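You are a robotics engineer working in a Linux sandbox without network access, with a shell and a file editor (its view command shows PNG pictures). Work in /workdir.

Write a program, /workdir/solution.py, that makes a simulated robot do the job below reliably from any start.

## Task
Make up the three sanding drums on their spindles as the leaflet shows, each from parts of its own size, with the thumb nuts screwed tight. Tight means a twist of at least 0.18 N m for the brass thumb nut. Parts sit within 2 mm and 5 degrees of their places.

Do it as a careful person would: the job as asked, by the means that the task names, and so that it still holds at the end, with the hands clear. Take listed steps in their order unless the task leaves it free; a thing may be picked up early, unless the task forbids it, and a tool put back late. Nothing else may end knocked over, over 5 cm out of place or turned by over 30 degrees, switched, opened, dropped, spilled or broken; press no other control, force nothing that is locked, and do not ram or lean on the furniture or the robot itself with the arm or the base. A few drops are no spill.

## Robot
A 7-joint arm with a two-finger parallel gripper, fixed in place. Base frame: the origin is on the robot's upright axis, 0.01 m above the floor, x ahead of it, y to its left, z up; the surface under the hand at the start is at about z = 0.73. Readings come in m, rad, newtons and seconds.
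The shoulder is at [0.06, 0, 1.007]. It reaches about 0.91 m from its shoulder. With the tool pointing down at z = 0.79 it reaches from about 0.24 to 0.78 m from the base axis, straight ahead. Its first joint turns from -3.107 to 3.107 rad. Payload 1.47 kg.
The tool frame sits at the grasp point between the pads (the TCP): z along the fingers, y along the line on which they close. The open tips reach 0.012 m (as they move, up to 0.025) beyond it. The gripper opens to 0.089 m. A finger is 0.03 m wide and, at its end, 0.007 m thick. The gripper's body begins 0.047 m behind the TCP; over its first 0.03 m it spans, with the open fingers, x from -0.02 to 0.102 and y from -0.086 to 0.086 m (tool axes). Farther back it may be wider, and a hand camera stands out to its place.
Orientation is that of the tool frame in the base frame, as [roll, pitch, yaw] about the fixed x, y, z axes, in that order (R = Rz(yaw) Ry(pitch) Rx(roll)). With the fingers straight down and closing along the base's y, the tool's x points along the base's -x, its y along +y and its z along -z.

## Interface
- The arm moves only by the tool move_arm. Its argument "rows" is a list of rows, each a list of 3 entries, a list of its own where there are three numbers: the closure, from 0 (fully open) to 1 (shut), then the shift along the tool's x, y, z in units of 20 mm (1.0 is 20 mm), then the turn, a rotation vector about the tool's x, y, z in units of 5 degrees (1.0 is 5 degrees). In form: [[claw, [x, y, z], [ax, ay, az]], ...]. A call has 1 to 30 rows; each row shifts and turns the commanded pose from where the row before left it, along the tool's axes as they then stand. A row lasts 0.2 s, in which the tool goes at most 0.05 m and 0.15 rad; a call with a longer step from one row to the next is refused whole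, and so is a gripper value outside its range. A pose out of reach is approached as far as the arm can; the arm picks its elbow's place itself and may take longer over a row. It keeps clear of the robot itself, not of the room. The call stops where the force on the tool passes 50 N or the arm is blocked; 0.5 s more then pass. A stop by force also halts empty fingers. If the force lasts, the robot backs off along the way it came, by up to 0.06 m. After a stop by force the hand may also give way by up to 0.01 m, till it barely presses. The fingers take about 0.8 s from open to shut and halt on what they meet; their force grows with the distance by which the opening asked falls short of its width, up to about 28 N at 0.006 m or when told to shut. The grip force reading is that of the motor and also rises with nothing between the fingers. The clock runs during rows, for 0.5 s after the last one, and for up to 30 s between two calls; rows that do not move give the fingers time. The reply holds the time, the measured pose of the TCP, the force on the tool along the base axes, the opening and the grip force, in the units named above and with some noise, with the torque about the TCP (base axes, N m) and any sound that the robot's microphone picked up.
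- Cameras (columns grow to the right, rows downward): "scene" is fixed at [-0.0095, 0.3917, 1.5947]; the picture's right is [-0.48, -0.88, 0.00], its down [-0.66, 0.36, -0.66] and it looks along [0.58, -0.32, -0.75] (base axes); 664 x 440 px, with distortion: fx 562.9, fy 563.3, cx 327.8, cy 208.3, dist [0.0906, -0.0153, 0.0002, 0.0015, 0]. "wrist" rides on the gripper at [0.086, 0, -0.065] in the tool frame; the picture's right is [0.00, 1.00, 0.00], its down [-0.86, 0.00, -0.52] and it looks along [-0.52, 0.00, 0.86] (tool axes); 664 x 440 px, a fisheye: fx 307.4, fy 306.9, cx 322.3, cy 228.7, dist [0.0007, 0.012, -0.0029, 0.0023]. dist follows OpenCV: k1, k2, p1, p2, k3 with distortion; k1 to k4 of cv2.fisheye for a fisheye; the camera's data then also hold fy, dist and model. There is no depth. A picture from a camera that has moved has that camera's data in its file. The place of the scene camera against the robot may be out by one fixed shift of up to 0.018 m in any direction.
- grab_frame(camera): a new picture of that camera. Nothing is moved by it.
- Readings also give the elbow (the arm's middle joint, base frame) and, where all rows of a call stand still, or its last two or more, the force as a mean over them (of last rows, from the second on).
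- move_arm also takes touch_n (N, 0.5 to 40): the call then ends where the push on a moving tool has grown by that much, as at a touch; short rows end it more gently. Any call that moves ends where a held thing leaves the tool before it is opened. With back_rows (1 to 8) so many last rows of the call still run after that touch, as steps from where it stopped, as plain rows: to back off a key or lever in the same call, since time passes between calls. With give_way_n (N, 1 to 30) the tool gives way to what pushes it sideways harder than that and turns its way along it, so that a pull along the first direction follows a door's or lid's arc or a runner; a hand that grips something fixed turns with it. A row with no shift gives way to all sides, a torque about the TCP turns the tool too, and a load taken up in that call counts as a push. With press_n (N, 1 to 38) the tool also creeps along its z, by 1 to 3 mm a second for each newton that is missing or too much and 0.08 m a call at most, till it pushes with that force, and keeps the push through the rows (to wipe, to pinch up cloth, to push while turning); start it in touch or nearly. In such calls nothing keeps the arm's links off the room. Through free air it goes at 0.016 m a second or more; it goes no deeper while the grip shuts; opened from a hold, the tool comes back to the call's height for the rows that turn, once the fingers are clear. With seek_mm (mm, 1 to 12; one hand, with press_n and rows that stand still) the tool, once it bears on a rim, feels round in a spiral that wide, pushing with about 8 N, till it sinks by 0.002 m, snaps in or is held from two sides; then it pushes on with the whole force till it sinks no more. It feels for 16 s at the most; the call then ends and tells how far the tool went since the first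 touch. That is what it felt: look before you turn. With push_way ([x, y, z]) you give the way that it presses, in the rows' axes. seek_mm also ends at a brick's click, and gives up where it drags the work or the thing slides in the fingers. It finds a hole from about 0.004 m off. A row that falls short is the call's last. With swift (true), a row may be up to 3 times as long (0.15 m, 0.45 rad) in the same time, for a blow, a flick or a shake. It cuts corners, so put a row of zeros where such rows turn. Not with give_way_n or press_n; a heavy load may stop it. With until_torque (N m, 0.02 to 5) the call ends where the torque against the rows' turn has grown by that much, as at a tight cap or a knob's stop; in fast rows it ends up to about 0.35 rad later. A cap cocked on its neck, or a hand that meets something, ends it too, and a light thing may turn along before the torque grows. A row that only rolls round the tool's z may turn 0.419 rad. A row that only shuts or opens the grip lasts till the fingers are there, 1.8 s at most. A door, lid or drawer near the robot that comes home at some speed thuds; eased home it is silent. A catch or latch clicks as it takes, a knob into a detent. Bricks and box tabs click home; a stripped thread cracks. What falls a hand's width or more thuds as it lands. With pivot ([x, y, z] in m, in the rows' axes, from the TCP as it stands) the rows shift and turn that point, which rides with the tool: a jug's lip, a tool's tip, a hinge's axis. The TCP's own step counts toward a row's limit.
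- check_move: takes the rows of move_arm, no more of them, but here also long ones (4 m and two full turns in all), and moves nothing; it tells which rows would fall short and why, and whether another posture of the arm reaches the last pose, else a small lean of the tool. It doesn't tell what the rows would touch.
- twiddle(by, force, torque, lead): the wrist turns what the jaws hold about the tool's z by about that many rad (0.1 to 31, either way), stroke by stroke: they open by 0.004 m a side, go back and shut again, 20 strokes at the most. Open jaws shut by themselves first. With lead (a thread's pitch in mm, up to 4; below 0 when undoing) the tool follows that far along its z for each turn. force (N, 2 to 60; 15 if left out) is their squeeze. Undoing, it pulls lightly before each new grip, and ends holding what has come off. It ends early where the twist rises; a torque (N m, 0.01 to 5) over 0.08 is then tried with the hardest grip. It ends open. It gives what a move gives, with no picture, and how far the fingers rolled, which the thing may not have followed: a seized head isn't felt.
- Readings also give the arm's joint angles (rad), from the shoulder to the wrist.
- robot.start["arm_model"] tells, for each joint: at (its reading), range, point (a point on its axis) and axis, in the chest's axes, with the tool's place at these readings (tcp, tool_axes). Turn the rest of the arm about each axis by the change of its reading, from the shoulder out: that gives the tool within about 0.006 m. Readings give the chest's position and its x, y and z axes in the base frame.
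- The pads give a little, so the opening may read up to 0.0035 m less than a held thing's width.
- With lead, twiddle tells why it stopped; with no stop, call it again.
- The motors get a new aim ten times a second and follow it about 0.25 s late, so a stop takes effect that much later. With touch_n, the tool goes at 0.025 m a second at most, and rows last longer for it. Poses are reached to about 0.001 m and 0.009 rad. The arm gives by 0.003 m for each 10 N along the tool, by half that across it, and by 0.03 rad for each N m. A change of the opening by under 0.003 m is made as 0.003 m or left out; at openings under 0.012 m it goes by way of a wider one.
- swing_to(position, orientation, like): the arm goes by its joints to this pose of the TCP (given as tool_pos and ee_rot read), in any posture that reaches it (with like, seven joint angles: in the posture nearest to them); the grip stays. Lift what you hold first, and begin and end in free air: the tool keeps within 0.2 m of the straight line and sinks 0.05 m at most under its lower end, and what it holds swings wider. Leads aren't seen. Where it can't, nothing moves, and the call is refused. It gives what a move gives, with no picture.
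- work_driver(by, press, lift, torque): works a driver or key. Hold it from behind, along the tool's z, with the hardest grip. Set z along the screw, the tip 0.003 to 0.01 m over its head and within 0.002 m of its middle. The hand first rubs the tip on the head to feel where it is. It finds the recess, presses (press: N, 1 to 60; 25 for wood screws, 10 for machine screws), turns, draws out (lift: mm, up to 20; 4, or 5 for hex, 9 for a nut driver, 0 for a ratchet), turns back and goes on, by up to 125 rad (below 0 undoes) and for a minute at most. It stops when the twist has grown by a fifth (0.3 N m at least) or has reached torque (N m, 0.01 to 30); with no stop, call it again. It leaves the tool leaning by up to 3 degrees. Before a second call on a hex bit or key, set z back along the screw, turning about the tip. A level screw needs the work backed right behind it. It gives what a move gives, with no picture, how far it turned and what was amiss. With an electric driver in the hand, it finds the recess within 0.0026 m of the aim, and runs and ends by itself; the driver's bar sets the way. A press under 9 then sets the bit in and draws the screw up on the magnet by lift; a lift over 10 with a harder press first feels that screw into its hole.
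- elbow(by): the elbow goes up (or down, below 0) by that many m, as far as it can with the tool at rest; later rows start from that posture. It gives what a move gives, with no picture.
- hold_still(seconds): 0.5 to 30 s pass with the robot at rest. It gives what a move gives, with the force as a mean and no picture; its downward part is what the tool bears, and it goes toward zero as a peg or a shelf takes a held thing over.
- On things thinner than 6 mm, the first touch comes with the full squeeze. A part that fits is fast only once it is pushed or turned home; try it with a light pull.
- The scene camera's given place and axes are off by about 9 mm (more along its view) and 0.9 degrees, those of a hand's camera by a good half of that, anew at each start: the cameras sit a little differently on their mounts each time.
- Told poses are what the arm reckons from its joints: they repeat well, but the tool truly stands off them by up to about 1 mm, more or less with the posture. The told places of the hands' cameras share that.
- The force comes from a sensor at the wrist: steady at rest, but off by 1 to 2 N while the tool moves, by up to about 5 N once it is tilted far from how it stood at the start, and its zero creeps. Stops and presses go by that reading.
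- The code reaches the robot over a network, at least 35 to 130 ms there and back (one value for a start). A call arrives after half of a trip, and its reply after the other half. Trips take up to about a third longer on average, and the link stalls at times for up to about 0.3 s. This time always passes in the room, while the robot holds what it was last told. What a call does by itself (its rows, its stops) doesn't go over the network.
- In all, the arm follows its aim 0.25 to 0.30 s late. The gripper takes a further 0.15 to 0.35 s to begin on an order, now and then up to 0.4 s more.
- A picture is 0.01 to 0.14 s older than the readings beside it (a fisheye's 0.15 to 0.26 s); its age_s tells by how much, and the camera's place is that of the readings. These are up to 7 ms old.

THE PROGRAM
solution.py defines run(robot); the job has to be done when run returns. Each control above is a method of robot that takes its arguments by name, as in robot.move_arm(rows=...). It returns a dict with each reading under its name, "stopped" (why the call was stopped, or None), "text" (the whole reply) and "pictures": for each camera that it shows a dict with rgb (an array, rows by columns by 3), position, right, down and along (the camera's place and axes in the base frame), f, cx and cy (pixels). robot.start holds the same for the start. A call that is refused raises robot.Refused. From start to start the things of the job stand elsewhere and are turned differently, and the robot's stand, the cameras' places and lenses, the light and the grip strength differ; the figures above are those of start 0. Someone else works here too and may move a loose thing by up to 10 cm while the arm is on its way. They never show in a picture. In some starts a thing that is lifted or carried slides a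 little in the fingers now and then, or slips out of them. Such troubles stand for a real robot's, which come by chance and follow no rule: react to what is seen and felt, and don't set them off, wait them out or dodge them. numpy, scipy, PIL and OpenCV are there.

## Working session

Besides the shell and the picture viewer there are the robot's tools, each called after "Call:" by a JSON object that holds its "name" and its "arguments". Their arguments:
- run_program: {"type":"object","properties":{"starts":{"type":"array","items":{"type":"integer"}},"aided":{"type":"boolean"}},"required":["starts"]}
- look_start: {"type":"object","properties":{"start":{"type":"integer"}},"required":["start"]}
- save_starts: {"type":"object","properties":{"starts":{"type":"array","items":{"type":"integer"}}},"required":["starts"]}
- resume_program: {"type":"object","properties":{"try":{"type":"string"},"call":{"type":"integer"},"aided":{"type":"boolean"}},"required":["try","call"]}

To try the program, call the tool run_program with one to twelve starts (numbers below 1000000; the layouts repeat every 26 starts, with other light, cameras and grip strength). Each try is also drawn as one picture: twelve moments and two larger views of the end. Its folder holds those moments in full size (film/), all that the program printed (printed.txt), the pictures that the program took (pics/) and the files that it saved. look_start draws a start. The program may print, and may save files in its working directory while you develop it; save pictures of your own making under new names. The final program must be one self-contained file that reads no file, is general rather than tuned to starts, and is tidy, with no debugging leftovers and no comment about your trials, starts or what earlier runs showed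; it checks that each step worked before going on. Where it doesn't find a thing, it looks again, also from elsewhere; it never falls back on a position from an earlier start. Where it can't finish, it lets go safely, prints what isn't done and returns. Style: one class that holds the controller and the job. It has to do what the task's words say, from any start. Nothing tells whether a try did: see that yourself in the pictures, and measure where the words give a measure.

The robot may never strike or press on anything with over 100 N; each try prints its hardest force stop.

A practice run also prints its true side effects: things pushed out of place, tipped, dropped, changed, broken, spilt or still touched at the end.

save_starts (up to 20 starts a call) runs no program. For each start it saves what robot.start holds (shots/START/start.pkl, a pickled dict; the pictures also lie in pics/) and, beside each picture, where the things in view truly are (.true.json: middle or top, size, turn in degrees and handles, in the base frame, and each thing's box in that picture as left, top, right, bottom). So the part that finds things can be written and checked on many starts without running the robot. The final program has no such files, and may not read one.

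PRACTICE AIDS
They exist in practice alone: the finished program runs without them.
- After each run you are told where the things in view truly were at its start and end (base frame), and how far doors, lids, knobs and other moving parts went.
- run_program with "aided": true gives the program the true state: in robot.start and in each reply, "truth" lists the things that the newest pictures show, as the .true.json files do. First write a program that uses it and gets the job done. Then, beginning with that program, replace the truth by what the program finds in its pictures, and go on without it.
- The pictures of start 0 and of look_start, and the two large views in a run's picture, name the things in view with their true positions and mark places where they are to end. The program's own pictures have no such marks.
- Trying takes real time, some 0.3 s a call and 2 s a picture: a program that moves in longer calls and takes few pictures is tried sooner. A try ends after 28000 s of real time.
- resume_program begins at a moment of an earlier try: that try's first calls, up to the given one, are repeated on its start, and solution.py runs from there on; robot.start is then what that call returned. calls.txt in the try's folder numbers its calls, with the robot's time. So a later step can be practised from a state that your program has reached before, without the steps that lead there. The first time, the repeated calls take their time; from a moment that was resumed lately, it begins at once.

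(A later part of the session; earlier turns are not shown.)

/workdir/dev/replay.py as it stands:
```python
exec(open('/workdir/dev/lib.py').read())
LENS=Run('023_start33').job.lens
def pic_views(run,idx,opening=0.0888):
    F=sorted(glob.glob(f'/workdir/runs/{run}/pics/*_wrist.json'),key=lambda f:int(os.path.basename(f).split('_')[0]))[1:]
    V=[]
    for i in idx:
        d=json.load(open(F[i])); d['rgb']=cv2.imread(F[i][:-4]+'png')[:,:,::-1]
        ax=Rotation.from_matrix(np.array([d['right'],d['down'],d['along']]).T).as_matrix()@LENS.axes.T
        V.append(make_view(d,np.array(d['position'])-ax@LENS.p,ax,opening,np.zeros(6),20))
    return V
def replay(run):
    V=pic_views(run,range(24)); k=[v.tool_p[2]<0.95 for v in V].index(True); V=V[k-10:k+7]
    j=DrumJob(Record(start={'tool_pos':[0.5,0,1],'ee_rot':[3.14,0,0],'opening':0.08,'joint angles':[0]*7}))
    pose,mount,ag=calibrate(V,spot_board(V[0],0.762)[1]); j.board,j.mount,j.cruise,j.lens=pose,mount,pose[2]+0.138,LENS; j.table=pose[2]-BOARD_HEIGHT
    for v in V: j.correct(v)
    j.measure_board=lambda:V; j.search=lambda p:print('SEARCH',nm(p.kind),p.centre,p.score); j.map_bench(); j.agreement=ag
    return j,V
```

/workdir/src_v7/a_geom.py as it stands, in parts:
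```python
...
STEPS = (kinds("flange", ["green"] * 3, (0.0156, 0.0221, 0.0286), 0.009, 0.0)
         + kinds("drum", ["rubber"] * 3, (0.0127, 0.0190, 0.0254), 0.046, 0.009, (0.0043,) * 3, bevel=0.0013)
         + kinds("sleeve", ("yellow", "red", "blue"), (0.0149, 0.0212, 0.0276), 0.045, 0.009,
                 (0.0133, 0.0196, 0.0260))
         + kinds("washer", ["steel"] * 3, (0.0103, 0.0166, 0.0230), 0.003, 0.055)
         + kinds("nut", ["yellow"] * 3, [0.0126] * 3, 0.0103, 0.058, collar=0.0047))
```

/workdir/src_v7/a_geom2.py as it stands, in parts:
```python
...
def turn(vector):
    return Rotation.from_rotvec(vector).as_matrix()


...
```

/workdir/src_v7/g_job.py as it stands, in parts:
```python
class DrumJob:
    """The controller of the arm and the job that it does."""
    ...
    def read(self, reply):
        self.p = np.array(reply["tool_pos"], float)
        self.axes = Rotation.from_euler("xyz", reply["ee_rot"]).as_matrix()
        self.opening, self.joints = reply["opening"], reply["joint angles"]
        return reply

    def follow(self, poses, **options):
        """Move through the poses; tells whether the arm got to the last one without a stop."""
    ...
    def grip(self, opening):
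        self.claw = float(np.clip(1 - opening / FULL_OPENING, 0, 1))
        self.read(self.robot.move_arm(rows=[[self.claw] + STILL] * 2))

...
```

```bash
cd /workdir && sed '/^\.\.\.\./,$d' runs/045_start143/printed.txt | grep -E "calibrate|felt|stop|thread_on|check_place|twiddle|twist|search" | cut -c1-210; echo; sed '/^\.\.\.\./,$d' runs/045_start5264/printed.txt | grep -E "search|Lnut" | cut -c1-200
```

```text
calibrate (array([ 0.593 ,  0.0455,  0.7643, -1.582 ]), array([-0.001 , -0.0028,  0.0035,  0.0199,  0.0021, -0.0075]), np.float64(0.7690523525513585))
   stop 64 move_arm touch [0.5939, 0.0963, 0.7898] [0.1, 0.1, 0.7] 0.0204
   stop 65 move_arm touch [0.5936, 0.096, 0.7898] [-0.1, 0.3, 0.9] 0.0204
felt 9.574282489432928e-05
   stop 92 move_arm touch [0.5945, 0.1415, 0.8618] [0.0, 0.2, -0.3] 0.0299
   stop 93 move_arm touch [0.5947, 0.1415, 0.8622] [0.4, 0.4, -0.2] 0.0299
  thread_on Sflange True call 95 [-0.3  0.3  2.3] 25.5
  confirm check_place Sflange view 22 call 101 True edges 0.86 colour 0.75 shift [ 0.  -0.3] err [0.1 0.3 0.9]
   stop 122 move_arm touch [0.6444, 0.3482, 0.7705] [0.6, 0.8, -0.1] 0.044
   stop 152 move_arm touch [0.5934, 0.0513, 0.8621] [-0.4, 0.1, 0.1] 0.044
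   stop 153 move_arm touch [0.5928, 0.0511, 0.8606] [0.3, 0.4, -0.5] 0.044
  thread_on Mflange True call 155 [-0.6  0.2  4.3] 26.8
  confirm check_place Mflange view 30 call 161 True edges 0.88 colour 0.80 shift [-0.3 -0.1] err [ 0.7 -0.6  0.9]
   stop 186 move_arm touch [0.5915, -0.0441, 0.8607] [-0.1, 0.6, -1.0] 0.0559
   stop 187 move_arm touch [0.5924, -0.0439, 0.8603] [0.2, 0.6, -1.0] 0.0556
  thread_on Lflange True call 189 [0.2 0.6 4.5] 15.7
  confirm check_place Lflange view 35 call 195 True edges 0.85 colour 0.91 shift [-0.5 -0.2] err [ 0.5 -0.6  0.9]
   stop 221 move_arm touch [0.5945, 0.1409, 0.8809] [0.5, 0.7, -0.3] 0.0248
   stop 222 move_arm touch [0.5947, 0.141, 0.8809] [0.1, 0.7, 0.0] 0.0252
   stop 223 move_arm touch [0.5946, 0.141, 0.8808] [-0.1, 0.4, 0.2] 0.0252
   stop 224 move_arm stopped in row 10: it sank and bears again, or is held from two sides; the commanded pose is now the measured one [0.5937, 0.1411, 0.8173] [0.5, 0.8, 0.7] 0.0248
  thread_on Sdrum True call 225 [-0.1  0.4 -0.4] 27.4
  confirm check_place Sdrum view 40 call 231 True edges 0.75 colour 0.88 shift [-0.2 -0.2] err [-0.1 -0.7  1.4]
   stop 255 move_arm touch [0.5933, 0.0508, 0.8798] [0.5, 0.9, -0.7] 0.0364
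   stop 257 move_arm touch [0.5931, 0.051, 0.8168] [-0.2, 2.0, 0.3] 0.0364
  thread_on Mdrum True call 257 [-0.1  0.3 -0.2] 20.9
  confirm check_place Mdrum view 45 call 263 True edges 0.75 colour 0.88 shift [ 0.2 -0. ] err [ 0.2 -0.5  1.4]
   stop 288 move_arm touch [0.5921, -0.0446, 0.8791] [0.1, 0.6, -0.3] 0.0488
   stop 289 move_arm touch [0.5921, -0.0445, 0.8786] [0.4, 0.8, -0.9] 0.0485
   stop 290 move_arm touch [0.5922, -0.0441, 0.8783] [0.2, 1.0, -0.1] 0.0485
   stop 291 move_arm stopped in row 10: it sank and bears again, or is held from two sides; the commanded pose is now the measured one [0.5917, -0.044, 0.8146] [0.4, 1.3, 0.5] 0.0485
  thread_on Ldrum True call 292 [-0.6 -0.  -1.3] 15.7
  confirm check_place Ldrum view 50 call 299 True edges 0.66 colour 0.96 shift [-0.3  0.1] err [-0.3 -0.4  1.4]
   stop 326 move_arm touch [0.5937, 0.1398, 0.8605] [0.4, 1.4, -0.2] 0.0287
   stop 327 move_arm touch [0.5936, 0.1401, 0.8168] [0.3, 1.4, 0.5] 0.0287
  thread_on Ssleeve True call 327 [ 0.  -0.1 -0.2] 12.9
  confirm check_place Ssleeve view 55 call 334 True edges 0.72 colour 0.97 shift [ 0.1 -0.7] err [ 0.1 -0.1  0.9]
   stop 359 move_arm touch [0.5928, 0.0507, 0.842] [0.6, 1.6, 0.0] 0.0408
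  thread_on Msleeve True call 360 [ 0.4  0.3 -1.3] 11.9
  confirm check_place Msleeve view 60 call 367 True edges 0.71 colour 1.00 shift [0.9 0.4] err [-0.  -0.1  0.9]
   stop 393 move_arm touch [0.593, -0.0441, 0.8145] [0.5, 1.6, 1.0] 0.0541
  thread_on Lsleeve True call 393 [ 0.6 -0.1 -0.8] 11.3
  confirm check_place Lsleeve view 65 call 400 True edges 0.70 colour 1.00 shift [ 0.8 -0.7] err [-0.2 -0.2  0.9]
   stop 425 move_arm touch [0.594, 0.1404, 0.8582] [0.1, 1.3, 0.2] 0.0204
   stop 426 move_arm touch [0.5943, 0.1402, 0.8583] [0.5, 1.3, 0.1] 0.0204
   stop 427 move_arm touch [0.5945, 0.1403, 0.8581] [0.6, 1.1, 0.0] 0.0204
   stop 428 move_arm stopped in row 10: it sank and bears again, or is held from two sides; the commanded pose is now the measured one [0.5936, 0.1401, 0.8437] [0.5, 1.6, 1.3] 0.0204
  thread_on Swasher True call 429 [-0.2 -0.2  5.5] 27.4
  confirm check_place Swasher view 70 call 435 True edges 0.89 colour 0.71 shift [0.1 0.1] err [ 1.1 -0.4  0.9]
   stop 460 move_arm touch [0.5934, 0.0512, 0.8579] [0.1, 1.2, -0.2] 0.034
   stop 461 move_arm touch [0.5934, 0.0512, 0.8577] [0.4, 1.3, -0.3] 0.034
   stop 462 move_arm touch [0.5936, 0.0514, 0.8574] [-0.2, 1.4, -0.2] 0.034
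   stop 463 move_arm stopped in row 10: it sank and bears again, or is held from two sides; the commanded pose is now the measured one [0.5926, 0.051, 0.8426] [1.3, 1.6, 2.0] 0.034
  thread_on Mwasher True call 464 [-0.2  0.5  5.7] 28.2
  confirm check_place Mwasher view 75 call 470 True edges 0.92 colour 0.94 shift [ 0.  -0.2] err [0.1 0.4 0.9]
   stop 495 move_arm touch [0.592, -0.0441, 0.8559] [-0.1, 1.2, -0.7] 0.0444
  thread_on Lwasher True call 496 [-0.4  0.2  7. ] 19.2
  confirm check_place Lwasher view 80 call 502 True edges 0.98 colour 0.96 shift [-0.1 -0. ] err [-0.1 -0.5  0.9]
!! search Snut True call 509 v 83 + 4 moved 75 at [200. -90. -12.] tilt 0 score 1.49 err (1.3, 0) cpu 3
   stop 553 move_arm touch [0.5937, 0.1411, 0.861] [0.5, 1.4, 0.0] 0.0252
  thread_on Snut True call 553 [-0.3  0.7  7.8] 26.8
  confirm check_place Snut view 91 call 559 True edges 0.82 colour 0.99 shift [-0.2 -0.2] err [ 0.9 -0.6  1.4]
   twiddle 565 0.26 15.603 6 None [0.658, 0.44, -0.449, 1.861, 0.239, 0.894, 2.374]
   twiddle 571 0.26 15.603 6 None [0.63, 0.445, -0.415, 1.841, 0.208, 0.915, 2.063]
   twiddle 577 0.26 8.412 7 the twist at the wrist rose to the torque asked for [0.579, 0.421, -0.358, 1.859, 0.19, 0.895, -1.518]
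  twist 0.26 call 610
  confirm check_place Snut view 92 call 616 True edges 0.67 colour 0.98 shift [ 0. -0.] err [ 1.1 -0.5  0.9]
   stop 641 move_arm touch [0.5926, 0.0511, 0.8607] [0.5, 2.2, 0.5] 0.0257
  thread_on Mnut True call 641 [-0.5  0.6  7.8] 27.6
  confirm check_place Mnut view 97 call 647 True edges 0.83 colour 0.97 shift [ 0. -0.] err [ 1.1 -0.5  1.4]
   twiddle 653 0.26 15.603 6 None [0.538, 0.403, -0.489, 1.918, 0.251, 0.892, 2.19]
   twiddle 659 0.26 15.603 6 None [0.536, 0.405, -0.487, 1.916, 0.248, 0.89, 2.039]
   twiddle 665 0.26 6.667 4 the twist at the wrist rose to the torque asked for [0.583, 0.4, -0.532, 1.925, 0.248, 0.887, 2.238]
  twist 0.29 call 676
  confirm check_place Mnut view 98 call 681 True edges 0.70 colour 0.96 shift [-0.4  0.2] err [ 0.7 -0.3  0.9]
   stop 702 move_arm touch [0.6748, -0.2687, 0.7733] [0.3, 1.0, 0.4] 0.0252
   stop 732 move_arm touch [0.5913, -0.0445, 0.8676] [0.2, 0.7, 0.0] 0.0248
   stop 733 move_arm touch [0.591, -0.0444, 0.8605] [-0.1, 1.0, 0.5] 0.0248
  thread_on Lnut True call 733 [-0.6  0.5  7.2] 27.0
  confirm check_place Lnut view 106 call 739 True edges 0.83 colour 0.91 shift [-0.2  0.3] err [ 0.8 -0.1  1.4]
   twiddle 745 0.26 15.603 6 None [0.344, 0.391, -0.471, 1.934, 0.243, 0.878, 2.018]
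   twiddle 751 0.26 15.603 6 None [0.368, 0.398, -0.496, 1.936, 0.255, 0.873, 2.025]
   twiddle 757 0.26 8.378 9 the twist at the wrist rose to the torque asked for [1.004, 1.515, -1.761, 1.85, 1.461, 1.73, 2.428]
  twist 0.2833333333333334 call 770
  confirm check_place Lnut view 107 call 776 True edges 0.79 colour 0.91 shift [-0.2  0.7] err [0.8 0.2 0.9]

Lnut [ 0.5941 -0.7328  0.74  ] 0.61 1.41
!! search Lnut True call 121 v 24 + 4 moved 42 at [400. 100. -12.] tilt 0 score 1.62 err (0.7, 0) cpu 0
!! search Lsleeve True call 140 v 28 + 4 moved 15 at [ 126. -184.    0.] tilt 0 score 1.45 err (0.7, 0) cpu 1
!! search Mflange True call 199 v 39 + 4 moved 55 at [ -93. -176.  -18.] tilt 0 score 1.68 err (0.6, 0) cpu 0
!! search Sdrum True call 305 v 56 + 4 moved 159 at [-282.   90.   -9.] tilt 90 score 1.40 err (0.5, 90) cpu 2
!! search Ldrum True call 450 v 79 + 4 moved 47 at [-254.  180.    1.] tilt 0 score 1.62 err (0.5, 0) cpu 0
 plan Lnut [ 0.5693 -0.6987  0.74  ] [-0. -0.  1.] r 0.865 side 3 tilt 50 lean 0 gap 20.0 width 25 margin 8 square False stretch 0.631 cpu 0.1
  confirm fetch Lnut view 133 call 860 True edges 1.00 colour 1.00 shift [0.3 0.1] err [0.6 0.3 0.6]
  confirm pick Lnut view 134 call 863 True edges 1.00 colour 1.00 shift [-0.5 -0.3] err [0.1 0.  0.6]
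  pick Lnut True call 871 [-0.698, 1.127, -0.412, 0.974, 0.949, 0.279, -0.639] 0.0256
  set down Lnut call 877 50.0 [ 0.2579 -0.0295 -0.0121] [0. 0. 1.] [-0.424, 0.826, -0.49, 1.738, 2.672, 0.258, -2.325] cpu 0.1
 plan Lnut [ 0.4695 -0.5347  0.74  ] [0. 0. 1.] r 0.673 side 1 tilt 0 lean 0 gap 20.0 width 25 margin 8 square True stretch 0.597 cpu 0.1
  confirm fetch Lnut view 136 call 885 True edges 0.81 colour 0.92 shift [-0.5 -0.3] err [-0.  -0.   0.6]
  confirm pick Lnut view 137 call 888 True edges 0.72 colour 0.99 shift [0. 0.] err [-0.   0.   0.6]
  pick Lnut True call 896 [-0.548, 0.918, -0.695, 1.058, 0.552, 1.335, -0.265] 0.0256
  thread_on Lnut False call 898 [-122.6   81.6   49.7] 0.1
!! not threaded Lnut 898
!! search Lnut True call 899 v 139 + 4 moved 16 at [  48. -141.  -12.] tilt 0 score 1.58 err (0.9, 0) cpu 1
 plan Lnut [ 0.4004 -0.3075  0.74  ] [-0. -0.  1.] r 0.459 side -19 tilt 0 lean 0 gap 20.0 width 25 margin 8 square True stretch 0.383 cpu 0.1
  confirm fetch Lnut view 143 call 918 True edges 0.81 colour 0.92 shift [-0.  -0.2] err [ 0.3 -0.7  0.6]
  confirm pick Lnut view 144 call 921 True edges 0.72 colour 0.98 shift [0.1 0.6] err [ 0.4 -0.2  0.6]
  pick Lnut True call 929 [-0.284, 0.066, -0.454, 2.203, 0.038, 0.876, 0.304] 0.0256
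  thread_on Lnut True call 939 [-0.2 -0.1  7.7] 26.6
  confirm check_place Lnut view 147 call 945 True edges 0.87 colour 0.93 shift [-0.1 -0.1] err [ 0.6 -0.6  0.1]
  confirm check_place Lnut view 148 call 982 True edges 0.72 colour 0.92 shift [-0.2  0.1] err [ 0.5 -0.4  0.6]
```

```bash
cd /workdir && awk '{d=$2-t; t=$2; if($1>=700) printf "%s %s %.1f | ", $1,$4,d}' runs/044_start143/calls.txt; cat > solution.py <<'EOF'
def run(robot):
    print(robot.start["text"])
EOF
```

```text
700 hold_still 1.1 | 701 grab_frame 0.1 | 702 elbow 1.0 | 703 move_arm 1.2 | 704 move_arm 1.1 | 705 elbow 0.9 | 706 move_arm 2.6 | 707 move_arm 1.2 | 708 move_arm 1.3 | 709 twiddle 55.7 | 710 move_arm 1.0 | 711 move_arm 6.6 | 712 move_arm 1.7 | 713 move_arm 1.2 | 714 move_arm 1.2 | 715 twiddle 55.3 | 716 move_arm 1.1 | 717 move_arm 6.6 | 718 move_arm 1.7 | 719 move_arm 1.2 | 720 move_arm 1.2 | 721 twiddle 29.0 | 722 move_arm 1.0 | 723 move_arm 6.6 | 724 hold_still 1.1 | 725 hold_still 1.1 | 726 hold_still 1.1 | 727 move_arm 1.6 | 728 move_arm 0.9 | 729 move_arm 0.8 | 730 move_arm 0.8 | 731 move_arm 0.9 | 732 move_arm 0.8 | 733 move_arm 0.8 | 734 move_arm 0.8 | 735 move_arm 1.5 | 736 move_arm 1.4 | 737 move_arm 1.4 | 738 move_arm 2.1 | 739 hold_still 1.0 | 740 grab_frame 0.1 | 741 move_arm 3.3 | 
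```

Call:
{"name": "resume_program", "arguments": {"try": "044_start143", "call": 721}}

```text
start 143: the program ran to its end; ended at 1681 s after 0 calls; force stops 1, the hardest at 50 N; side effects: none; picture: runs/046_start143/film.png
truly, at the start (base frame, m): small flange middle [0.705, 0.191, 0.746], turned 176.0 degrees; small rubber drum middle [0.561, 0.402, 0.764], turned -132.0 degrees; small sanding sleeve middle [0.681, -0.212, 0.764], turned 95.0 degrees; small washer middle [0.692, 0.04, 0.757], turned -91.0 degrees; medium flange middle [0.688, 0.349, 0.746], turned -100.0 degrees; medium rubber drum middle [0.441, -0.061, 0.764], turned -37.0 degrees; medium sanding sleeve middle [0.446, -0.202, 0.764], turned -2.0 degrees; medium washer middle [0.692, -0.025, 0.757], turned -91.0 degrees; large flange middle [0.456, 0.226, 0.746], turned -106.0 degrees; large rubber drum middle [0.577, 0.279, 0.764], turned 83.0 degrees; large sanding sleeve middle [0.363, -0.149, 0.764], turned 92.0 degrees; large washer middle [0.693, 0.11, 0.757], turned -91.0 degrees; brass thumb nut middle [0.801, -0.279, 0.749], turned 1.0 degrees; brass thumb nut middle [0.572, -0.131, 0.749], turned -28.0 degrees; brass thumb nut middle [0.703, -0.124, 0.749], turned 88.0 degrees
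truly, at the end (base frame, m): small flange middle [0.593, 0.14, 0.768], turned 153.0 degrees; small rubber drum middle [0.594, 0.14, 0.795], turned -129.0 degrees; small sanding sleeve middle [0.594, 0.14, 0.795], turned 159.0 degrees; small washer middle [0.593, 0.141, 0.82], turned -138.0 degrees; medium flange middle [0.593, 0.051, 0.768], turned -82.0 degrees; medium rubber drum middle [0.593, 0.051, 0.795], turned 9.0 degrees; medium sanding sleeve middle [0.593, 0.051, 0.795], turned 75.0 degrees; medium washer middle [0.592, 0.051, 0.82], turned -116.0 degrees; large flange middle [0.592, -0.044, 0.768], turned -99.0 degrees; large rubber drum middle [0.592, -0.044, 0.795], turned 99.0 degrees; large sanding sleeve middle [0.592, -0.044, 0.795], turned 168.0 degrees; large washer middle [0.592, -0.044, 0.82], turned -136.0 degrees; brass thumb nut middle [0.591, -0.044, 0.829], turned 43.0 degrees; brass thumb nut middle [0.593, 0.141, 0.829], turned 95.0 degrees; brass thumb nut middle [0.592, 0.051, 0.829], turned 149.0 degrees; sanding drum leaflet middle [0.873, 0.081, 0.874], turned -93.0 degrees
t: 1680.8
tool_pos: [0.5908, -0.0445, 0.8527]
ee_rot: [3.14, -0.002, -2.267]
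force: [0.3, 1.4, 0.2]
mean force: [0.22, 1.29, 0.12]
moment: [-0.22, 0.04, 0.0]
opening: 0.0384
gripper_force: 0.0
joint angles: [0.421, 0.396, -0.55, 1.937, 0.264, 0.883, 2.002]
elbow: [0.2121, 0.0378, 1.2598]
chest position: [-0.0, -0.0, 1.007]
chest axes: [[1.0, 0.0, 0.0], [0.0, 1.0, 0.0], [0.0, 0.0, 1.0]]
stops so far: 1, the hardest at 50 N
fingers rolled: 6.423
strokes: 4
stopped: the twist at the wrist rose to the torque asked for
```

Call:
{"name": "resume_program", "arguments": {"try": "044_start143", "call": 620}}

```text
start 143: the program ran to its end; ended at 1377 s after 0 calls; force stops 1, the hardest at 50 N; side effects: none; picture: runs/047_start143/film.png
truly, at the start (base frame, m): small flange middle [0.705, 0.191, 0.746], turned 176.0 degrees; small rubber drum middle [0.561, 0.402, 0.764], turned -132.0 degrees; small sanding sleeve middle [0.681, -0.212, 0.764], turned 95.0 degrees; small washer middle [0.692, 0.04, 0.757], turned -91.0 degrees; medium flange middle [0.688, 0.349, 0.746], turned -100.0 degrees; medium rubber drum middle [0.441, -0.061, 0.764], turned -37.0 degrees; medium sanding sleeve middle [0.446, -0.202, 0.764], turned -2.0 degrees; medium washer middle [0.692, -0.025, 0.757], turned -91.0 degrees; large flange middle [0.456, 0.226, 0.746], turned -106.0 degrees; large rubber drum middle [0.577, 0.279, 0.764], turned 83.0 degrees; large sanding sleeve middle [0.363, -0.149, 0.764], turned 92.0 degrees; large washer middle [0.693, 0.11, 0.757], turned -91.0 degrees; brass thumb nut middle [0.801, -0.279, 0.749], turned 1.0 degrees; brass thumb nut middle [0.572, -0.131, 0.749], turned -28.0 degrees; brass thumb nut middle [0.703, -0.124, 0.749], turned 88.0 degrees
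truly, at the end (base frame, m): small flange middle [0.593, 0.14, 0.768], turned 153.0 degrees; small rubber drum middle [0.594, 0.14, 0.795], turned -129.0 degrees; small sanding sleeve middle [0.594, 0.14, 0.795], turned 159.0 degrees; small washer middle [0.593, 0.141, 0.82], turned -138.0 degrees; medium flange middle [0.593, 0.051, 0.768], turned -82.0 degrees; medium rubber drum middle [0.593, 0.051, 0.795], turned 9.0 degrees; medium sanding sleeve middle [0.593, 0.051, 0.795], turned 75.0 degrees; medium washer middle [0.592, 0.051, 0.82], turned -115.0 degrees; large flange middle [0.592, -0.044, 0.768], turned -99.0 degrees; large rubber drum middle [0.592, -0.044, 0.795], turned 99.0 degrees; large sanding sleeve middle [0.592, -0.044, 0.795], turned 168.0 degrees; large washer middle [0.592, -0.044, 0.82], turned -136.0 degrees; brass thumb nut middle [0.801, -0.279, 0.749], turned 1.0 degrees; brass thumb nut middle [0.593, 0.141, 0.829], turned 95.0 degrees; brass thumb nut middle [0.592, 0.051, 0.829], turned 149.0 degrees; sanding drum leaflet middle [0.873, 0.081, 0.874], turned -93.0 degrees
t: 1376.7
tool_pos: [0.5901, 0.0483, 0.8537]
ee_rot: [-3.135, 0.012, -2.967]
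force: [0.3, 1.2, 0.5]
mean force: [0.21, 1.16, 0.29]
moment: [-0.2, 0.04, -0.01]
opening: 0.0393
gripper_force: 0.0
joint angles: [1.194, 1.433, -1.709, 1.852, 1.403, 1.651, 2.292]
elbow: [0.2151, 0.2498, 1.0548]
chest position: [-0.0, -0.0, 1.007]
chest axes: [[1.0, 0.0, 0.0], [0.0, 1.0, 0.0], [0.0, 0.0, 1.0]]
stops so far: 1, the hardest at 50 N
fingers rolled: 8.378
strokes: 9
stopped: the twist at the wrist rose to the torque asked for
```

```bash
cd /workdir && awk '{d=$2-t; t=$2; if($1>=535 && $1<=640) printf "%s %s %.1f | ", $1,substr($4,1,4),d}' runs/044_start143/calls.txt; echo; grep -h "twiddle" runs/0[23]*/printed.txt runs/045*/printed.txt | grep "^   twiddle" | python3 -c "
import sys,re
import numpy as np
L=[]
for l in sys.stdin:
    m=re.match(r'\s+twiddle (\d+) (\S+) (\S+) (\d+) (.*) \[(.*)\]',l)
    if m: L.append((float(m[3]),int(m[4]),m[5],eval(m[6])))
print(len(L))
from collections import Counter
print(Counter((x[2][:50],x[1]) for x in L).most_common())
print([(x[0],x[1],x[3][1],x[3][2]) for x in L if abs(x[3][2])>0.75])
"
```

```text
535 move 1.3 | 536 move 1.0 | 537 move 2.7 | 538 move 1.2 | 539 move 1.2 | 540 twid 55.4 | 541 move 1.1 | 542 move 6.6 | 543 move 1.6 | 544 move 1.3 | 545 move 1.2 | 546 twid 54.6 | 547 move 1.0 | 548 move 6.6 | 549 move 1.7 | 550 move 1.2 | 551 move 1.2 | 552 twid 74.8 | 553 move 1.0 | 554 move 6.7 | 555 hold 1.0 | 556 hold 1.1 | 557 hold 1.1 | 558 move 1.4 | 559 move 0.9 | 560 move 0.8 | 561 move 0.9 | 562 move 0.8 | 563 move 0.9 | 564 move 0.8 | 565 move 1.5 | 566 move 1.4 | 567 move 1.4 | 568 elbo 2.4 | 569 move 2.4 | 570 hold 1.1 | 571 grab 0.1 | 572 move 4.4 | 573 move 1.7 | 574 move 1.9 | 575 hold 1.1 | 576 grab 0.0 | 577 move 5.3 | 578 hold 1.1 | 579 grab 0.0 | 580 move 1.7 | 581 move 1.3 | 582 move 1.3 | 583 move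 2.2 | 584 hold 1.0 | 585 grab 0.1 | 586 move 1.4 | 587 move 2.3 | 588 move 1.4 | 589 move 4.2 | 590 move 1.9 | 591 move 1.2 | 592 hold 1.1 | 593 grab 0.1 | 594 move 1.6 | 595 move 1.2 | 596 move 2.1 | 597 move 1.4 | 598 move 1.5 | 599 move 1.2 | 600 move 1.2 | 601 hold 1.1 | 602 grab 0.1 | 603 move 1.3 | 604 move 1.0 | 605 move 2.6 | 606 move 1.3 | 607 move 1.2 | 608 twid 54.6 | 609 move 1.0 | 610 move 6.7 | 611 move 1.6 | 612 move 1.3 | 613 move 1.2 | 614 twid 55.2 | 615 move 1.0 | 616 move 6.7 | 617 move 1.6 | 618 move 1.3 | 619 move 1.2 | 620 twid 72.5 | 621 move 1.0 | 622 move 6.6 | 623 hold 1.2 | 624 hold 1.1 | 625 hold 1.1 | 626 move 1.6 | 627 move 0.9 | 628 move 0.8 | 629 move 0.8 | 630 move 0.9 | 631 move 1.6 | 632 move 1.5 | 633 move 1.4 | 634 elbo 1.9 | 635 move 2.7 | 636 hold 1.0 | 637 grab 0.1 | 638 elbo 1.1 | 639 move 4.0 | 640 move 2.2 | 
178
[(('None', 7), 58), (('None', 6), 52), (('the twist at the wrist rose to the torque asked fo', 8), 27), (('the twist at the wrist rose to the torque asked fo', 4), 19), (('None', 8), 15), (('the twist at the wrist rose to the torque asked fo', 6), 2), (('the twist at the wrist rose to the torque asked fo', 2), 1), (('the twist at the wrist rose to the torque asked fo', 10), 1), (('the twist at the wrist rose to the torque asked fo', 5), 1), (('the twist at the wrist rose to the torque asked fo', 7), 1), (('the twist at the wrist rose to the torque asked fo', 9), 1)]
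[(19.722, 7, 0.569, -0.81), (19.897, 7, 0.56, -0.831), (19.548, 7, 0.684, -0.85), (19.722, 7, 0.709, -0.909), (19.722, 7, 0.485, -0.84), (19.897, 7, 0.468, -0.843), (19.722, 7, 0.431, -0.761), (20.071, 7, 0.52, -0.86), (19.722, 7, 0.483, -0.801), (20.071, 7, 0.515, -0.972), (19.548, 7, 0.634, -0.756), (19.722, 7, 0.634, -0.826), (19.722, 7, 0.457, -0.801), (16.633, 7, 1.171, -1.548), (0.192, 2, 0.852, -1.319), (13.544, 8, 1.621, -1.862), (3.142, 4, 1.028, -1.452), (19.722, 7, 0.571, -0.784), (19.897, 7, 0.567, -0.826), (19.897, 7, 0.545, -0.759), (20.071, 7, 0.63, -0.785), (8.535, 10, 1.297, -1.525), (7.784, 6, 0.621, -0.867), (8.378, 9, 1.515, -1.761)]
```

```bash
cd /workdir && cat src/*.py > solution.py && cat >> solution.py <<'EOF'

def run(robot):
    print([l for l in robot.start["text"].split("\n") if "stops" in l or "joint" in l])
    j=DrumJob(robot); kind=STEPS[-1]
    for k in range(2):
        r=j.read(robot.twiddle(by=15.6,force=30,torque=0.08,lead=1.25))
        print([l for l in r["text"].split("\n") if l.startswith(("t:","tool_pos","stop","joint","fingers","strokes"))])
        j.grip(2*kind.r+0.014)
        j.follow([(j.p, j.axes @ turn([0, 0, (-1.0 - j.joints[6]) * k / 28])) for k in range(1, 29)])
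        zero=robot.hold_still(seconds=0.5)["moment"][2]; j.grip(0.0); L=[]
        for _ in range(28):
            r=j.read(robot.move_arm(rows=[[j.claw,[0,0,0],[0,0,0.5]]])); L.append(round(r["moment"][2]-zero,2))
            if L[-1]>=0.26: break
        print(L,r["force"],r["gripper_force"],r["joint angles"]); j.grip(2*kind.r+0.014)
EOF
```

```text
(no output)
```

Call:
{"name": "resume_program", "arguments": {"try": "044_start143", "call": 619}}

```text
start 143: the program ran to its end; ended at 1391 s after 36 calls; force stops 1, the hardest at 50 N; side effects: none; picture: runs/048_start143/film.png
truly, at the start (base frame, m): small flange middle [0.705, 0.191, 0.746], turned 176.0 degrees; small rubber drum middle [0.561, 0.402, 0.764], turned -132.0 degrees; small sanding sleeve middle [0.681, -0.212, 0.764], turned 95.0 degrees; small washer middle [0.692, 0.04, 0.757], turned -91.0 degrees; medium flange middle [0.688, 0.349, 0.746], turned -100.0 degrees; medium rubber drum middle [0.441, -0.061, 0.764], turned -37.0 degrees; medium sanding sleeve middle [0.446, -0.202, 0.764], turned -2.0 degrees; medium washer middle [0.692, -0.025, 0.757], turned -91.0 degrees; large flange middle [0.456, 0.226, 0.746], turned -106.0 degrees; large rubber drum middle [0.577, 0.279, 0.764], turned 83.0 degrees; large sanding sleeve middle [0.363, -0.149, 0.764], turned 92.0 degrees; large washer middle [0.693, 0.11, 0.757], turned -91.0 degrees; brass thumb nut middle [0.801, -0.279, 0.749], turned 1.0 degrees; brass thumb nut middle [0.572, -0.131, 0.749], turned -28.0 degrees; brass thumb nut middle [0.703, -0.124, 0.749], turned 88.0 degrees
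truly, at the end (base frame, m): small flange middle [0.593, 0.14, 0.768], turned 153.0 degrees; small rubber drum middle [0.594, 0.14, 0.795], turned -129.0 degrees; small sanding sleeve middle [0.594, 0.14, 0.795], turned 159.0 degrees; small washer middle [0.593, 0.141, 0.82], turned -138.0 degrees; medium flange middle [0.593, 0.051, 0.768], turned -83.0 degrees; medium rubber drum middle [0.593, 0.051, 0.795], turned 8.0 degrees; medium sanding sleeve middle [0.593, 0.051, 0.795], turned 74.0 degrees; medium washer middle [0.592, 0.051, 0.82], turned -117.0 degrees; large flange middle [0.592, -0.044, 0.768], turned -99.0 degrees; large rubber drum middle [0.592, -0.044, 0.795], turned 99.0 degrees; large sanding sleeve middle [0.592, -0.044, 0.795], turned 168.0 degrees; large washer middle [0.592, -0.044, 0.82], turned -136.0 degrees; brass thumb nut middle [0.801, -0.279, 0.749], turned 1.0 degrees; brass thumb nut middle [0.593, 0.141, 0.829], turned 95.0 degrees; brass thumb nut middle [0.592, 0.051, 0.829], turned 152.0 degrees; sanding drum leaflet middle [0.873, 0.081, 0.874], turned -93.0 degrees
['joint angles: [0.105, 0.34, -0.01, 1.937, 0.007, 0.859, -0.829]', "joints allow a turn about the tool's z of: [4.538, -2.793]", 'stops so far: 1, the hardest at 50 N']
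['t: 1334.1', 'tool_pos: [0.5919, 0.0508, 0.8532]', 'joint angles: [0.468, 0.37, -0.405, 1.939, 0.188, 0.864, 1.466]', 'stops so far: 1, the hardest at 50 N', 'fingers rolled: 6.423', 'strokes: 4', 'stopped: the twist at the wrist rose to the torque asked for']
[0.06, 0.07, 0.08, 0.16, 0.14, 0.16, 0.17, 0.12, 0.11, 0.1, 0.05, 0.04, 0.03, 0.14, 0.19, 0.27] [0.4, 1.1, 0.4] 27.9 [0.197, 0.346, -0.11, 1.941, 0.051, 0.855, -0.216]
['t: 1372.1', 'tool_pos: [0.592, 0.0508, 0.853]', 'joint angles: [0.194, 0.346, -0.106, 1.941, 0.049, 0.855, -0.223]', 'stops so far: 1, the hardest at 50 N', 'fingers rolled: 0.0', 'strokes: 2', 'stopped: the twist at the wrist rose to the torque asked for']
[0.12, 0.09, 0.04, 0.04, 0.13, 0.2, 0.24, 0.27] [0.8, 0.9, 0.4] 28.3 [0.127, 0.346, -0.035, 1.939, 0.014, 0.853, -0.637]
```

```bash
cd /workdir && cat > solution.py <<'EOF'
def run(robot):
    print([l for l in robot.start["text"].split("\n") if "stops" in l or "joint" in l])
    r=robot.twiddle(by=15.6,force=30,torque=0.26,lead=1.25)
    print([l for l in r["text"].split("\n") if l.startswith(("t:","tool_pos","stop","joint","fingers","strokes"))])
EOF
```

```text
(no output)
```

Call:
{"name": "resume_program", "arguments": {"try": "044_start143", "call": 551}}

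```text
start 143: the program ran to its end; ended at 1087 s after 1 calls; force stops 1, the hardest at 50 N; side effects: none; picture: runs/049_start143/film.png
truly, at the start (base frame, m): small flange middle [0.705, 0.191, 0.746], turned 176.0 degrees; small rubber drum middle [0.561, 0.402, 0.764], turned -132.0 degrees; small sanding sleeve middle [0.681, -0.212, 0.764], turned 95.0 degrees; small washer middle [0.692, 0.04, 0.757], turned -91.0 degrees; medium flange middle [0.688, 0.349, 0.746], turned -100.0 degrees; medium rubber drum middle [0.441, -0.061, 0.764], turned -37.0 degrees; medium sanding sleeve middle [0.446, -0.202, 0.764], turned -2.0 degrees; medium washer middle [0.692, -0.025, 0.757], turned -91.0 degrees; large flange middle [0.456, 0.226, 0.746], turned -106.0 degrees; large rubber drum middle [0.577, 0.279, 0.764], turned 83.0 degrees; large sanding sleeve middle [0.363, -0.149, 0.764], turned 92.0 degrees; large washer middle [0.693, 0.11, 0.757], turned -91.0 degrees; brass thumb nut middle [0.801, -0.279, 0.749], turned 1.0 degrees; brass thumb nut middle [0.572, -0.131, 0.749], turned -28.0 degrees; brass thumb nut middle [0.703, -0.124, 0.749], turned 88.0 degrees
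truly, at the end (base frame, m): small flange middle [0.593, 0.14, 0.768], turned 153.0 degrees; small rubber drum middle [0.594, 0.14, 0.795], turned -128.0 degrees; small sanding sleeve middle [0.594, 0.14, 0.795], turned 159.0 degrees; small washer middle [0.593, 0.141, 0.82], turned -137.0 degrees; medium flange middle [0.593, 0.051, 0.768], turned -82.0 degrees; medium rubber drum middle [0.593, 0.051, 0.795], turned 10.0 degrees; medium sanding sleeve middle [0.593, 0.051, 0.795], turned 75.0 degrees; medium washer middle [0.592, 0.051, 0.82], turned -115.0 degrees; large flange middle [0.592, -0.044, 0.768], turned -99.0 degrees; large rubber drum middle [0.592, -0.044, 0.795], turned 99.0 degrees; large sanding sleeve middle [0.592, -0.044, 0.795], turned 168.0 degrees; large washer middle [0.592, -0.044, 0.82], turned -136.0 degrees; brass thumb nut middle [0.801, -0.279, 0.749], turned 1.0 degrees; brass thumb nut middle [0.593, 0.141, 0.829], turned 95.0 degrees; brass thumb nut middle [0.703, -0.124, 0.749], turned 88.0 degrees; sanding drum leaflet middle [0.873, 0.081, 0.874], turned -93.0 degrees
['joint angles: [0.183, 0.396, 0.087, 1.854, -0.052, 0.895, -0.805]', "joints allow a turn about the tool's z of: [4.538, -2.793]", 'stops so far: 1, the hardest at 50 N']
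['t: 1087.4', 'tool_pos: [0.5911, 0.1378, 0.8522]', 'joint angles: [1.299, 1.477, -1.73, 1.775, 1.445, 1.696, 2.381]', 'stops so far: 1, the hardest at 50 N', 'fingers rolled: 8.378', 'strokes: 9', 'stopped: the twist at the wrist rose to the torque asked for']
```

```bash
cd /workdir && awk '{d=$2-t; t=$2; if($1>=56 && $1<=540) {if($4=="grab_frame") printf "[%s] ", $1; else if($4=="move_arm") printf "%.1f ", d; else if($4=="elbow") printf "E "}}' runs/044_start143/calls.txt; cat > solution.py <<'EOF'
def run(robot):
    print([l for l in robot.start["text"].split("\n") if l.startswith(("t:","tool_pos","stop","joint a","force","open"))])
EOF
```

```text
3.6 [58] 3.1 1.3 1.3 3.8 5.2 1.9 1.1 1.4 2.1 12.4 1.4 1.7 [72] 5.7 [75] 1.6 1.2 1.2 2.0 [81] 1.4 2.2 1.7 1.8 1.9 1.2 [89] 1.6 1.2 1.6 1.4 6.6 1.7 1.4 1.4 2.1 1.2 [101] 2.6 1.8 1.5 [106] 5.7 [109] 1.5 1.3 1.3 2.0 [115] 1.5 2.2 2.1 1.2 1.7 5.8 2.0 1.5 1.5 2.2 1.4 1.9 1.4 1.4 [131] 5.7 [134] 1.5 1.3 1.2 2.0 [140] 1.5 2.2 3.7 3.2 2.3 2.0 1.2 [149] 1.6 1.2 1.5 1.3 1.5 6.6 1.2 1.4 1.5 2.0 1.2 [162] 3.0 1.6 [166] 5.9 [169] 1.5 1.3 1.2 2.2 [175] 1.5 2.2 1.5 3.6 2.2 2.1 1.3 [184] 1.7 1.2 1.6 1.3 6.7 1.4 1.4 1.5 2.0 1.3 [196] 4.8 1.2 1.5 [201] 4.3 [204] 2.3 1.2 1.3 1.9 [210] 1.5 2.0 3.3 2.8 2.4 1.3 1.2 [219] 1.5 1.3 6.6 1.9 1.6 1.5 1.8 1.3 [229] 3.6 1.4 [233] 4.3 [236] 2.2 1.3 1.2 2.2 [242] 1.4 2.0 3.5 2.2 1.2 1.3 [250] 1.6 1.3 1.4 1.4 1.6 11.1 1.2 1.6 1.5 1.8 1.3 [263] 3.0 1.8 [267] 4.3 [270] 2.3 1.2 1.3 2.2 [276] 1.5 2.0 2.8 3.7 2.2 1.3 1.2 [285] 1.6 1.3 1.5 6.6 1.4 2.1 1.4 1.9 E 1.2 [297] E 3.8 1.5 1.4 [303] 4.2 [306] 2.3 1.2 1.3 1.6 [312] 1.4 2.0 3.5 3.8 2.5 1.2 1.3 [321] 1.6 1.3 6.6 1.9 1.4 1.5 1.8 E 1.2 [332] E 4.2 1.5 [337] 4.5 [340] 2.2 1.3 1.2 1.6 [346] 1.4 2.1 E 1.2 4.3 2.2 1.3 1.2 [356] 1.6 1.2 3.4 5.1 1.5 1.4 1.9 E 1.2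 [367] E 4.2 1.5 [372] 4.5 [375] 2.3 1.2 1.2 2.0 [381] 1.5 2.0 4.2 2.3 1.4 1.2 [389] 1.6 1.2 6.6 1.8 1.7 1.4 1.8 E 1.2 [400] E 3.0 1.2 1.7 [406] 5.3 [409] 1.7 1.2 1.3 2.2 [415] 1.5 2.2 1.2 3.0 2.3 1.2 [423] 1.6 1.3 1.6 2.0 1.4 1.5 1.4 E 1.3 [434] E 2.6 1.2 1.5 [440] 5.3 [443] 1.5 1.3 1.2 2.2 [449] 1.4 2.3 1.2 2.4 2.3 1.2 [457] 1.5 1.2 2.7 1.4 1.5 1.4 E 1.3 [467] E 3.1 1.2 1.5 [473] 5.5 [476] 1.6 1.2 1.2 2.3 [482] 1.5 2.2 1.2 3.1 2.2 1.2 [490] 1.5 1.3 1.4 2.1 1.8 1.5 1.4 E 1.3 [501] E 6.7 1.7 [506] 5.5 [509] 1.7 1.2 1.2 2.2 [515] 1.5 2.2 E 2.2 6.7 2.4 2.0 1.3 [525] 1.6 1.3 1.9 1.6 1.4 1.2 1.3 [534] 1.3 1.0 2.7 1.2 1.2 
```

Call:
{"name": "resume_program", "arguments": {"try": "044_start143", "call": 256}}

```text
start 143: the program ran to its end; ended at 436 s after 0 calls; force stops 1, the hardest at 50 N; side effects: sd drum medium is still touched; picture: runs/050_start143/film.png
truly, at the start (base frame, m): small flange middle [0.705, 0.191, 0.746], turned 176.0 degrees; small rubber drum middle [0.561, 0.402, 0.764], turned -132.0 degrees; small sanding sleeve middle [0.681, -0.212, 0.764], turned 95.0 degrees; small washer middle [0.692, 0.04, 0.757], turned -91.0 degrees; medium flange middle [0.688, 0.349, 0.746], turned -100.0 degrees; medium rubber drum middle [0.441, -0.061, 0.764], turned -37.0 degrees; medium sanding sleeve middle [0.446, -0.202, 0.764], turned -2.0 degrees; medium washer middle [0.692, -0.025, 0.757], turned -91.0 degrees; large flange middle [0.456, 0.226, 0.746], turned -106.0 degrees; large rubber drum middle [0.577, 0.279, 0.764], turned 83.0 degrees; large sanding sleeve middle [0.363, -0.149, 0.764], turned 92.0 degrees; large washer middle [0.693, 0.11, 0.757], turned -91.0 degrees; brass thumb nut middle [0.801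, -0.279, 0.749], turned 1.0 degrees; brass thumb nut middle [0.572, -0.131, 0.749], turned -28.0 degrees; brass thumb nut middle [0.703, -0.124, 0.749], turned 88.0 degrees
truly, at the end (base frame, m): small flange middle [0.594, 0.14, 0.768], turned 154.0 degrees; small rubber drum middle [0.594, 0.141, 0.795], turned -127.0 degrees; small sanding sleeve middle [0.681, -0.212, 0.764], turned 95.0 degrees; small washer middle [0.692, 0.04, 0.757], turned -91.0 degrees; medium flange middle [0.593, 0.051, 0.768], turned -81.0 degrees; medium rubber drum middle [0.592, 0.051, 0.797], turned 11.0 degrees; medium sanding sleeve middle [0.446, -0.202, 0.764], turned -2.0 degrees; medium washer middle [0.692, -0.025, 0.757], turned -91.0 degrees; large flange middle [0.591, -0.044, 0.768], turned -99.0 degrees; large rubber drum middle [0.577, 0.279, 0.764], turned 83.0 degrees; large sanding sleeve middle [0.363, -0.149, 0.764], turned 92.0 degrees; large washer middle [0.693, 0.11, 0.757], turned -91.0 degrees; brass thumb nut middle [0.801, -0.279, 0.749], turned 1.0 degrees; brass thumb nut middle [0.572, -0.131, 0.749], turned -28.0 degrees; brass thumb nut middle [0.703, -0.124, 0.749], turned 88.0 degrees; sanding drum leaflet middle [0.873, 0.081, 0.874], turned -93.0 degrees
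['t: 436.3', 'tool_pos: [0.5926, 0.0518, 0.8169]', 'force: [0.9, -0.3, -1.2]', 'opening: 0.036', 'joint angles: [0.349, 0.422, -0.272, 1.96, 0.168, 0.778, -0.799]', 'stops so far: 1, the hardest at 50 N', 'stopped in row 10: the force on the tool passed its limit at 50 N (the readings are from after the stop); the commanded pose is now the measured one']
```

```bash
cd /workdir && cat > solution.py <<'EOF'
def show(r): print([l for l in r["text"].split("\n") if l.startswith(("t:","tool_pos","stop","force","open","seek","felt","since","went"))])
def run(robot):
    show(robot.start); z=robot.start["tool_pos"][2]
    claw=1-(0.038-0.008)/0.0889
    r=robot.move_arm(rows=[[claw,[0,0,0],[0,0,0]]]*10,press_n=4,seek_mm=4); show(r); print(r["text"][-500:])
EOF
```

```text
(no output)
```

Call:
{"name": "resume_program", "arguments": {"try": "044_start143", "call": 255}}

```text
start 143: the program ran to its end; ended at 440 s after 1 calls; force stops 0; side effects: sd drum medium is still touched; picture: runs/051_start143/film.png
truly, at the start (base frame, m): small flange middle [0.705, 0.191, 0.746], turned 176.0 degrees; small rubber drum middle [0.561, 0.402, 0.764], turned -132.0 degrees; small sanding sleeve middle [0.681, -0.212, 0.764], turned 95.0 degrees; small washer middle [0.692, 0.04, 0.757], turned -91.0 degrees; medium flange middle [0.688, 0.349, 0.746], turned -100.0 degrees; medium rubber drum middle [0.441, -0.061, 0.764], turned -37.0 degrees; medium sanding sleeve middle [0.446, -0.202, 0.764], turned -2.0 degrees; medium washer middle [0.692, -0.025, 0.757], turned -91.0 degrees; large flange middle [0.456, 0.226, 0.746], turned -106.0 degrees; large rubber drum middle [0.577, 0.279, 0.764], turned 83.0 degrees; large sanding sleeve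 middle [0.363, -0.149, 0.764], turned 92.0 degrees; large washer middle [0.693, 0.11, 0.757], turned -91.0 degrees; brass thumb nut middle [0.801, -0.279, 0.749], turned 1.0 degrees; brass thumb nut middle [0.572, -0.131, 0.749], turned -28.0 degrees; brass thumb nut middle [0.703, -0.124, 0.749], turned 88.0 degrees
truly, at the end (base frame, m): small flange middle [0.594, 0.14, 0.768], turned 154.0 degrees; small rubber drum middle [0.594, 0.141, 0.795], turned -127.0 degrees; small sanding sleeve middle [0.681, -0.212, 0.764], turned 95.0 degrees; small washer middle [0.692, 0.04, 0.757], turned -91.0 degrees; medium flange middle [0.592, 0.052, 0.768], turned -86.0 degrees; medium rubber drum middle [0.592, 0.051, 0.796], turned 9.0 degrees; medium sanding sleeve middle [0.446, -0.202, 0.764], turned -2.0 degrees; medium washer middle [0.692, -0.025, 0.757], turned -91.0 degrees; large flange middle [0.591, -0.044, 0.768], turned -99.0 degrees; large rubber drum middle [0.577, 0.279, 0.764], turned 83.0 degrees; large sanding sleeve middle [0.363, -0.149, 0.764], turned 92.0 degrees; large washer middle [0.693, 0.11, 0.757], turned -91.0 degrees; brass thumb nut middle [0.801, -0.279, 0.749], turned 1.0 degrees; brass thumb nut middle [0.572, -0.131, 0.749], turned -28.0 degrees; brass thumb nut middle [0.703, -0.124, 0.749], turned 88.0 degrees; sanding drum leaflet middle [0.873, 0.081, 0.874], turned -93.0 degrees
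['t: 425.2', 'tool_pos: [0.5934, 0.0511, 0.881]', 'force: [-0.4, 0.9, 0.8]', 'opening: 0.0364', "stopped in row 5: the force on the tool changed by as much as was asked; the commanded pose now lies on the row's line, as far along as the tool got"]
['t: 439.7', 'tool_pos: [0.593, 0.0516, 0.8148]', 'force: [0.9, 1.3, 0.6]', 'opening: 0.0364', 'stopped in row 10: it sank and bears again, or is held from two sides; the commanded pose is now the measured one']
7]
moment: [-0.11, 0.05, -0.01]
opening: 0.0364
gripper_force: 16.9
joint angles: [0.358, 0.421, -0.278, 1.974, 0.161, 0.754, -0.784]
elbow: [0.22, 0.0451, 1.2542]
joints allow a turn about the tool's z of: [4.363, -2.443]
the tool went since the first touch: [-0.0002, 0.0009, -0.0326]
chest position: [-0.0, -0.0, 1.007]
chest axes: [[1.0, 0.0, 0.0], [0.0, 1.0, 0.0], [0.0, 0.0, 1.0]]
stopped in row 10: it sank and bears again, or is held from two sides; the commanded pose is now the measured one
```

```bash
cd /workdir && python3 - <<'EOF'
exec(open('/workdir/dev/replay.py').read())
run='044_start5264'
F=sorted(glob.glob(f'/workdir/runs/{run}/pics/*_wrist.json'),key=lambda f:int(os.path.basename(f).split('_')[0]))[1:]
for i,f in enumerate(F):
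    d=json.load(open(f)); ax=Rotation.from_matrix(np.array([d['right'],d['down'],d['along']]).T).as_matrix()@LENS.axes.T; p=np.array(d['position'])-ax@LENS.p
    if i>=105: print(i,'%.3f,%.3f,%.3f'%tuple(p),end=' | ')
EOF
```

```text
105 0.549,-0.282,0.890 | 106 0.549,-0.282,0.890 | 107 0.560,-0.686,0.890 | 108 0.560,-0.687,0.786 | 109 0.559,-0.687,0.760 | 110 0.458,-0.520,0.890 | 111 0.343,-0.474,0.930 | 112 0.387,-0.547,0.930 | 113 0.393,-0.545,0.931 | 114 0.445,-0.397,0.930 | 115 0.453,-0.448,0.913 | 116 0.344,-0.474,0.930 | 117 0.387,-0.547,0.930 | 118 0.393,-0.545,0.930 | 119 0.444,-0.397,0.929 | 120 0.450,-0.430,0.919 | 121 0.344,-0.474,0.930 | 122 0.386,-0.548,0.930 | 123 0.394,-0.544,0.930 | 124 0.444,-0.397,0.930 | 125 0.460,-0.474,0.904 | 126 0.343,-0.474,0.930 | 127 0.386,-0.547,0.930 | 128 0.393,-0.543,0.929 | 129 0.444,-0.397,0.930 | 130 0.449,-0.436,0.918 | 131 0.344,-0.474,0.930 | 132 0.387,-0.547,0.930 | 133 0.393,-0.543,0.930 | 134 0.445,-0.396,0.930 | 135 0.449,-0.431,0.919 | 136 0.343,-0.475,0.931 | 137 0.388,-0.548,0.930 | 138 0.395,-0.546,0.931 | 139 0.445,-0.397,0.931 | 140 0.450,-0.424,0.921 | 141 0.343,-0.475,0.930 | 142 0.388,-0.548,0.930 | 143 0.395,-0.545,0.930 | 144 0.445,-0.397,0.931 | 145 0.453,-0.448,0.913 | 146 0.343,-0.475,0.931 | 147 0.416,-0.594,0.930 | 148 0.542,-0.497,0.930 | 149 0.445,-0.396,0.931 | 150 0.469,-0.534,0.891 | 151 0.469,-0.534,0.783 | 152 0.469,-0.535,0.762 | 153 0.530,-0.375,0.868 | 154 0.531,-0.375,0.890 | 155 0.531,-0.376,0.890 | 
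```

```bash
cd /workdir && ls runs/044_start5264/pics/*_wrist.json | sed 's/.*\///; s/_wrist.json//' | sort -n | sed -n '110,118p;146,152p' | tr '\n' ' '; echo; awk '{d=$2-t; t=$2; if($1>=824 && $1<=862 || $1>=945 && $1<=965) printf "%s %s %.1f | ", $1,substr($4,1,5),d}' runs/044_start5264/calls.txt; grep -c swing runs/044_start5264/calls.txt; cat > solution.py <<'EOF'
def run(robot):
    print([l for l in robot.start["text"].split("\n") if l.startswith(("t:","tool_pos","ee_rot","stop","joint a","force","open"))])
EOF
```

```text
818 824 842 847 851 855 859 864 869 993 998 1004 1008 1012 1015 1020 
824 move_ 1.8 | 825 elbow 1.0 | 826 move_ 2.8 | 827 hold_ 1.1 | 828 grab_ 0.1 | 829 elbow 1.9 | 830 move_ 1.3 | 831 hold_ 1.1 | 832 grab_ 0.1 | 833 elbow 1.1 | 834 move_ 1.2 | 835 hold_ 1.1 | 836 grab_ 0.1 | 837 elbow 0.9 | 838 move_ 2.2 | 839 hold_ 1.1 | 840 grab_ 0.1 | 841 elbow 5.0 | 842 move_ 3.0 | 843 move_ 1.9 | 844 hold_ 1.1 | 845 grab_ 0.0 | 846 move_ 1.9 | 847 elbow 1.0 | 848 move_ 2.8 | 849 hold_ 1.1 | 850 grab_ 0.1 | 851 elbow 1.4 | 852 move_ 1.5 | 853 hold_ 1.1 | 854 grab_ 0.1 | 855 elbow 1.3 | 856 move_ 1.2 | 857 hold_ 1.1 | 858 grab_ 0.1 | 859 elbow 1.0 | 860 move_ 2.3 | 861 hold_ 1.0 | 862 grab_ 0.1 | 945 move_ 2.2 | 946 hold_ 1.1 | 947 grab_ 0.1 | 948 move_ 2.1 | 949 hold_ 1.0 | 950 grab_ 0.1 | 951 move_ 3.3 | 952 move_ 1.2 | 953 move_ 2.0 | 954 hold_ 1.1 | 955 grab_ 0.1 | 956 move_ 5.4 | 957 hold_ 1.1 | 958 grab_ 0.1 | 959 move_ 1.7 | 960 move_ 1.2 | 961 move_ 1.2 | 962 move_ 2.2 | 963 hold_ 1.1 | 964 grab_ 0.1 | 965 move_ 1.4 | 2
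```

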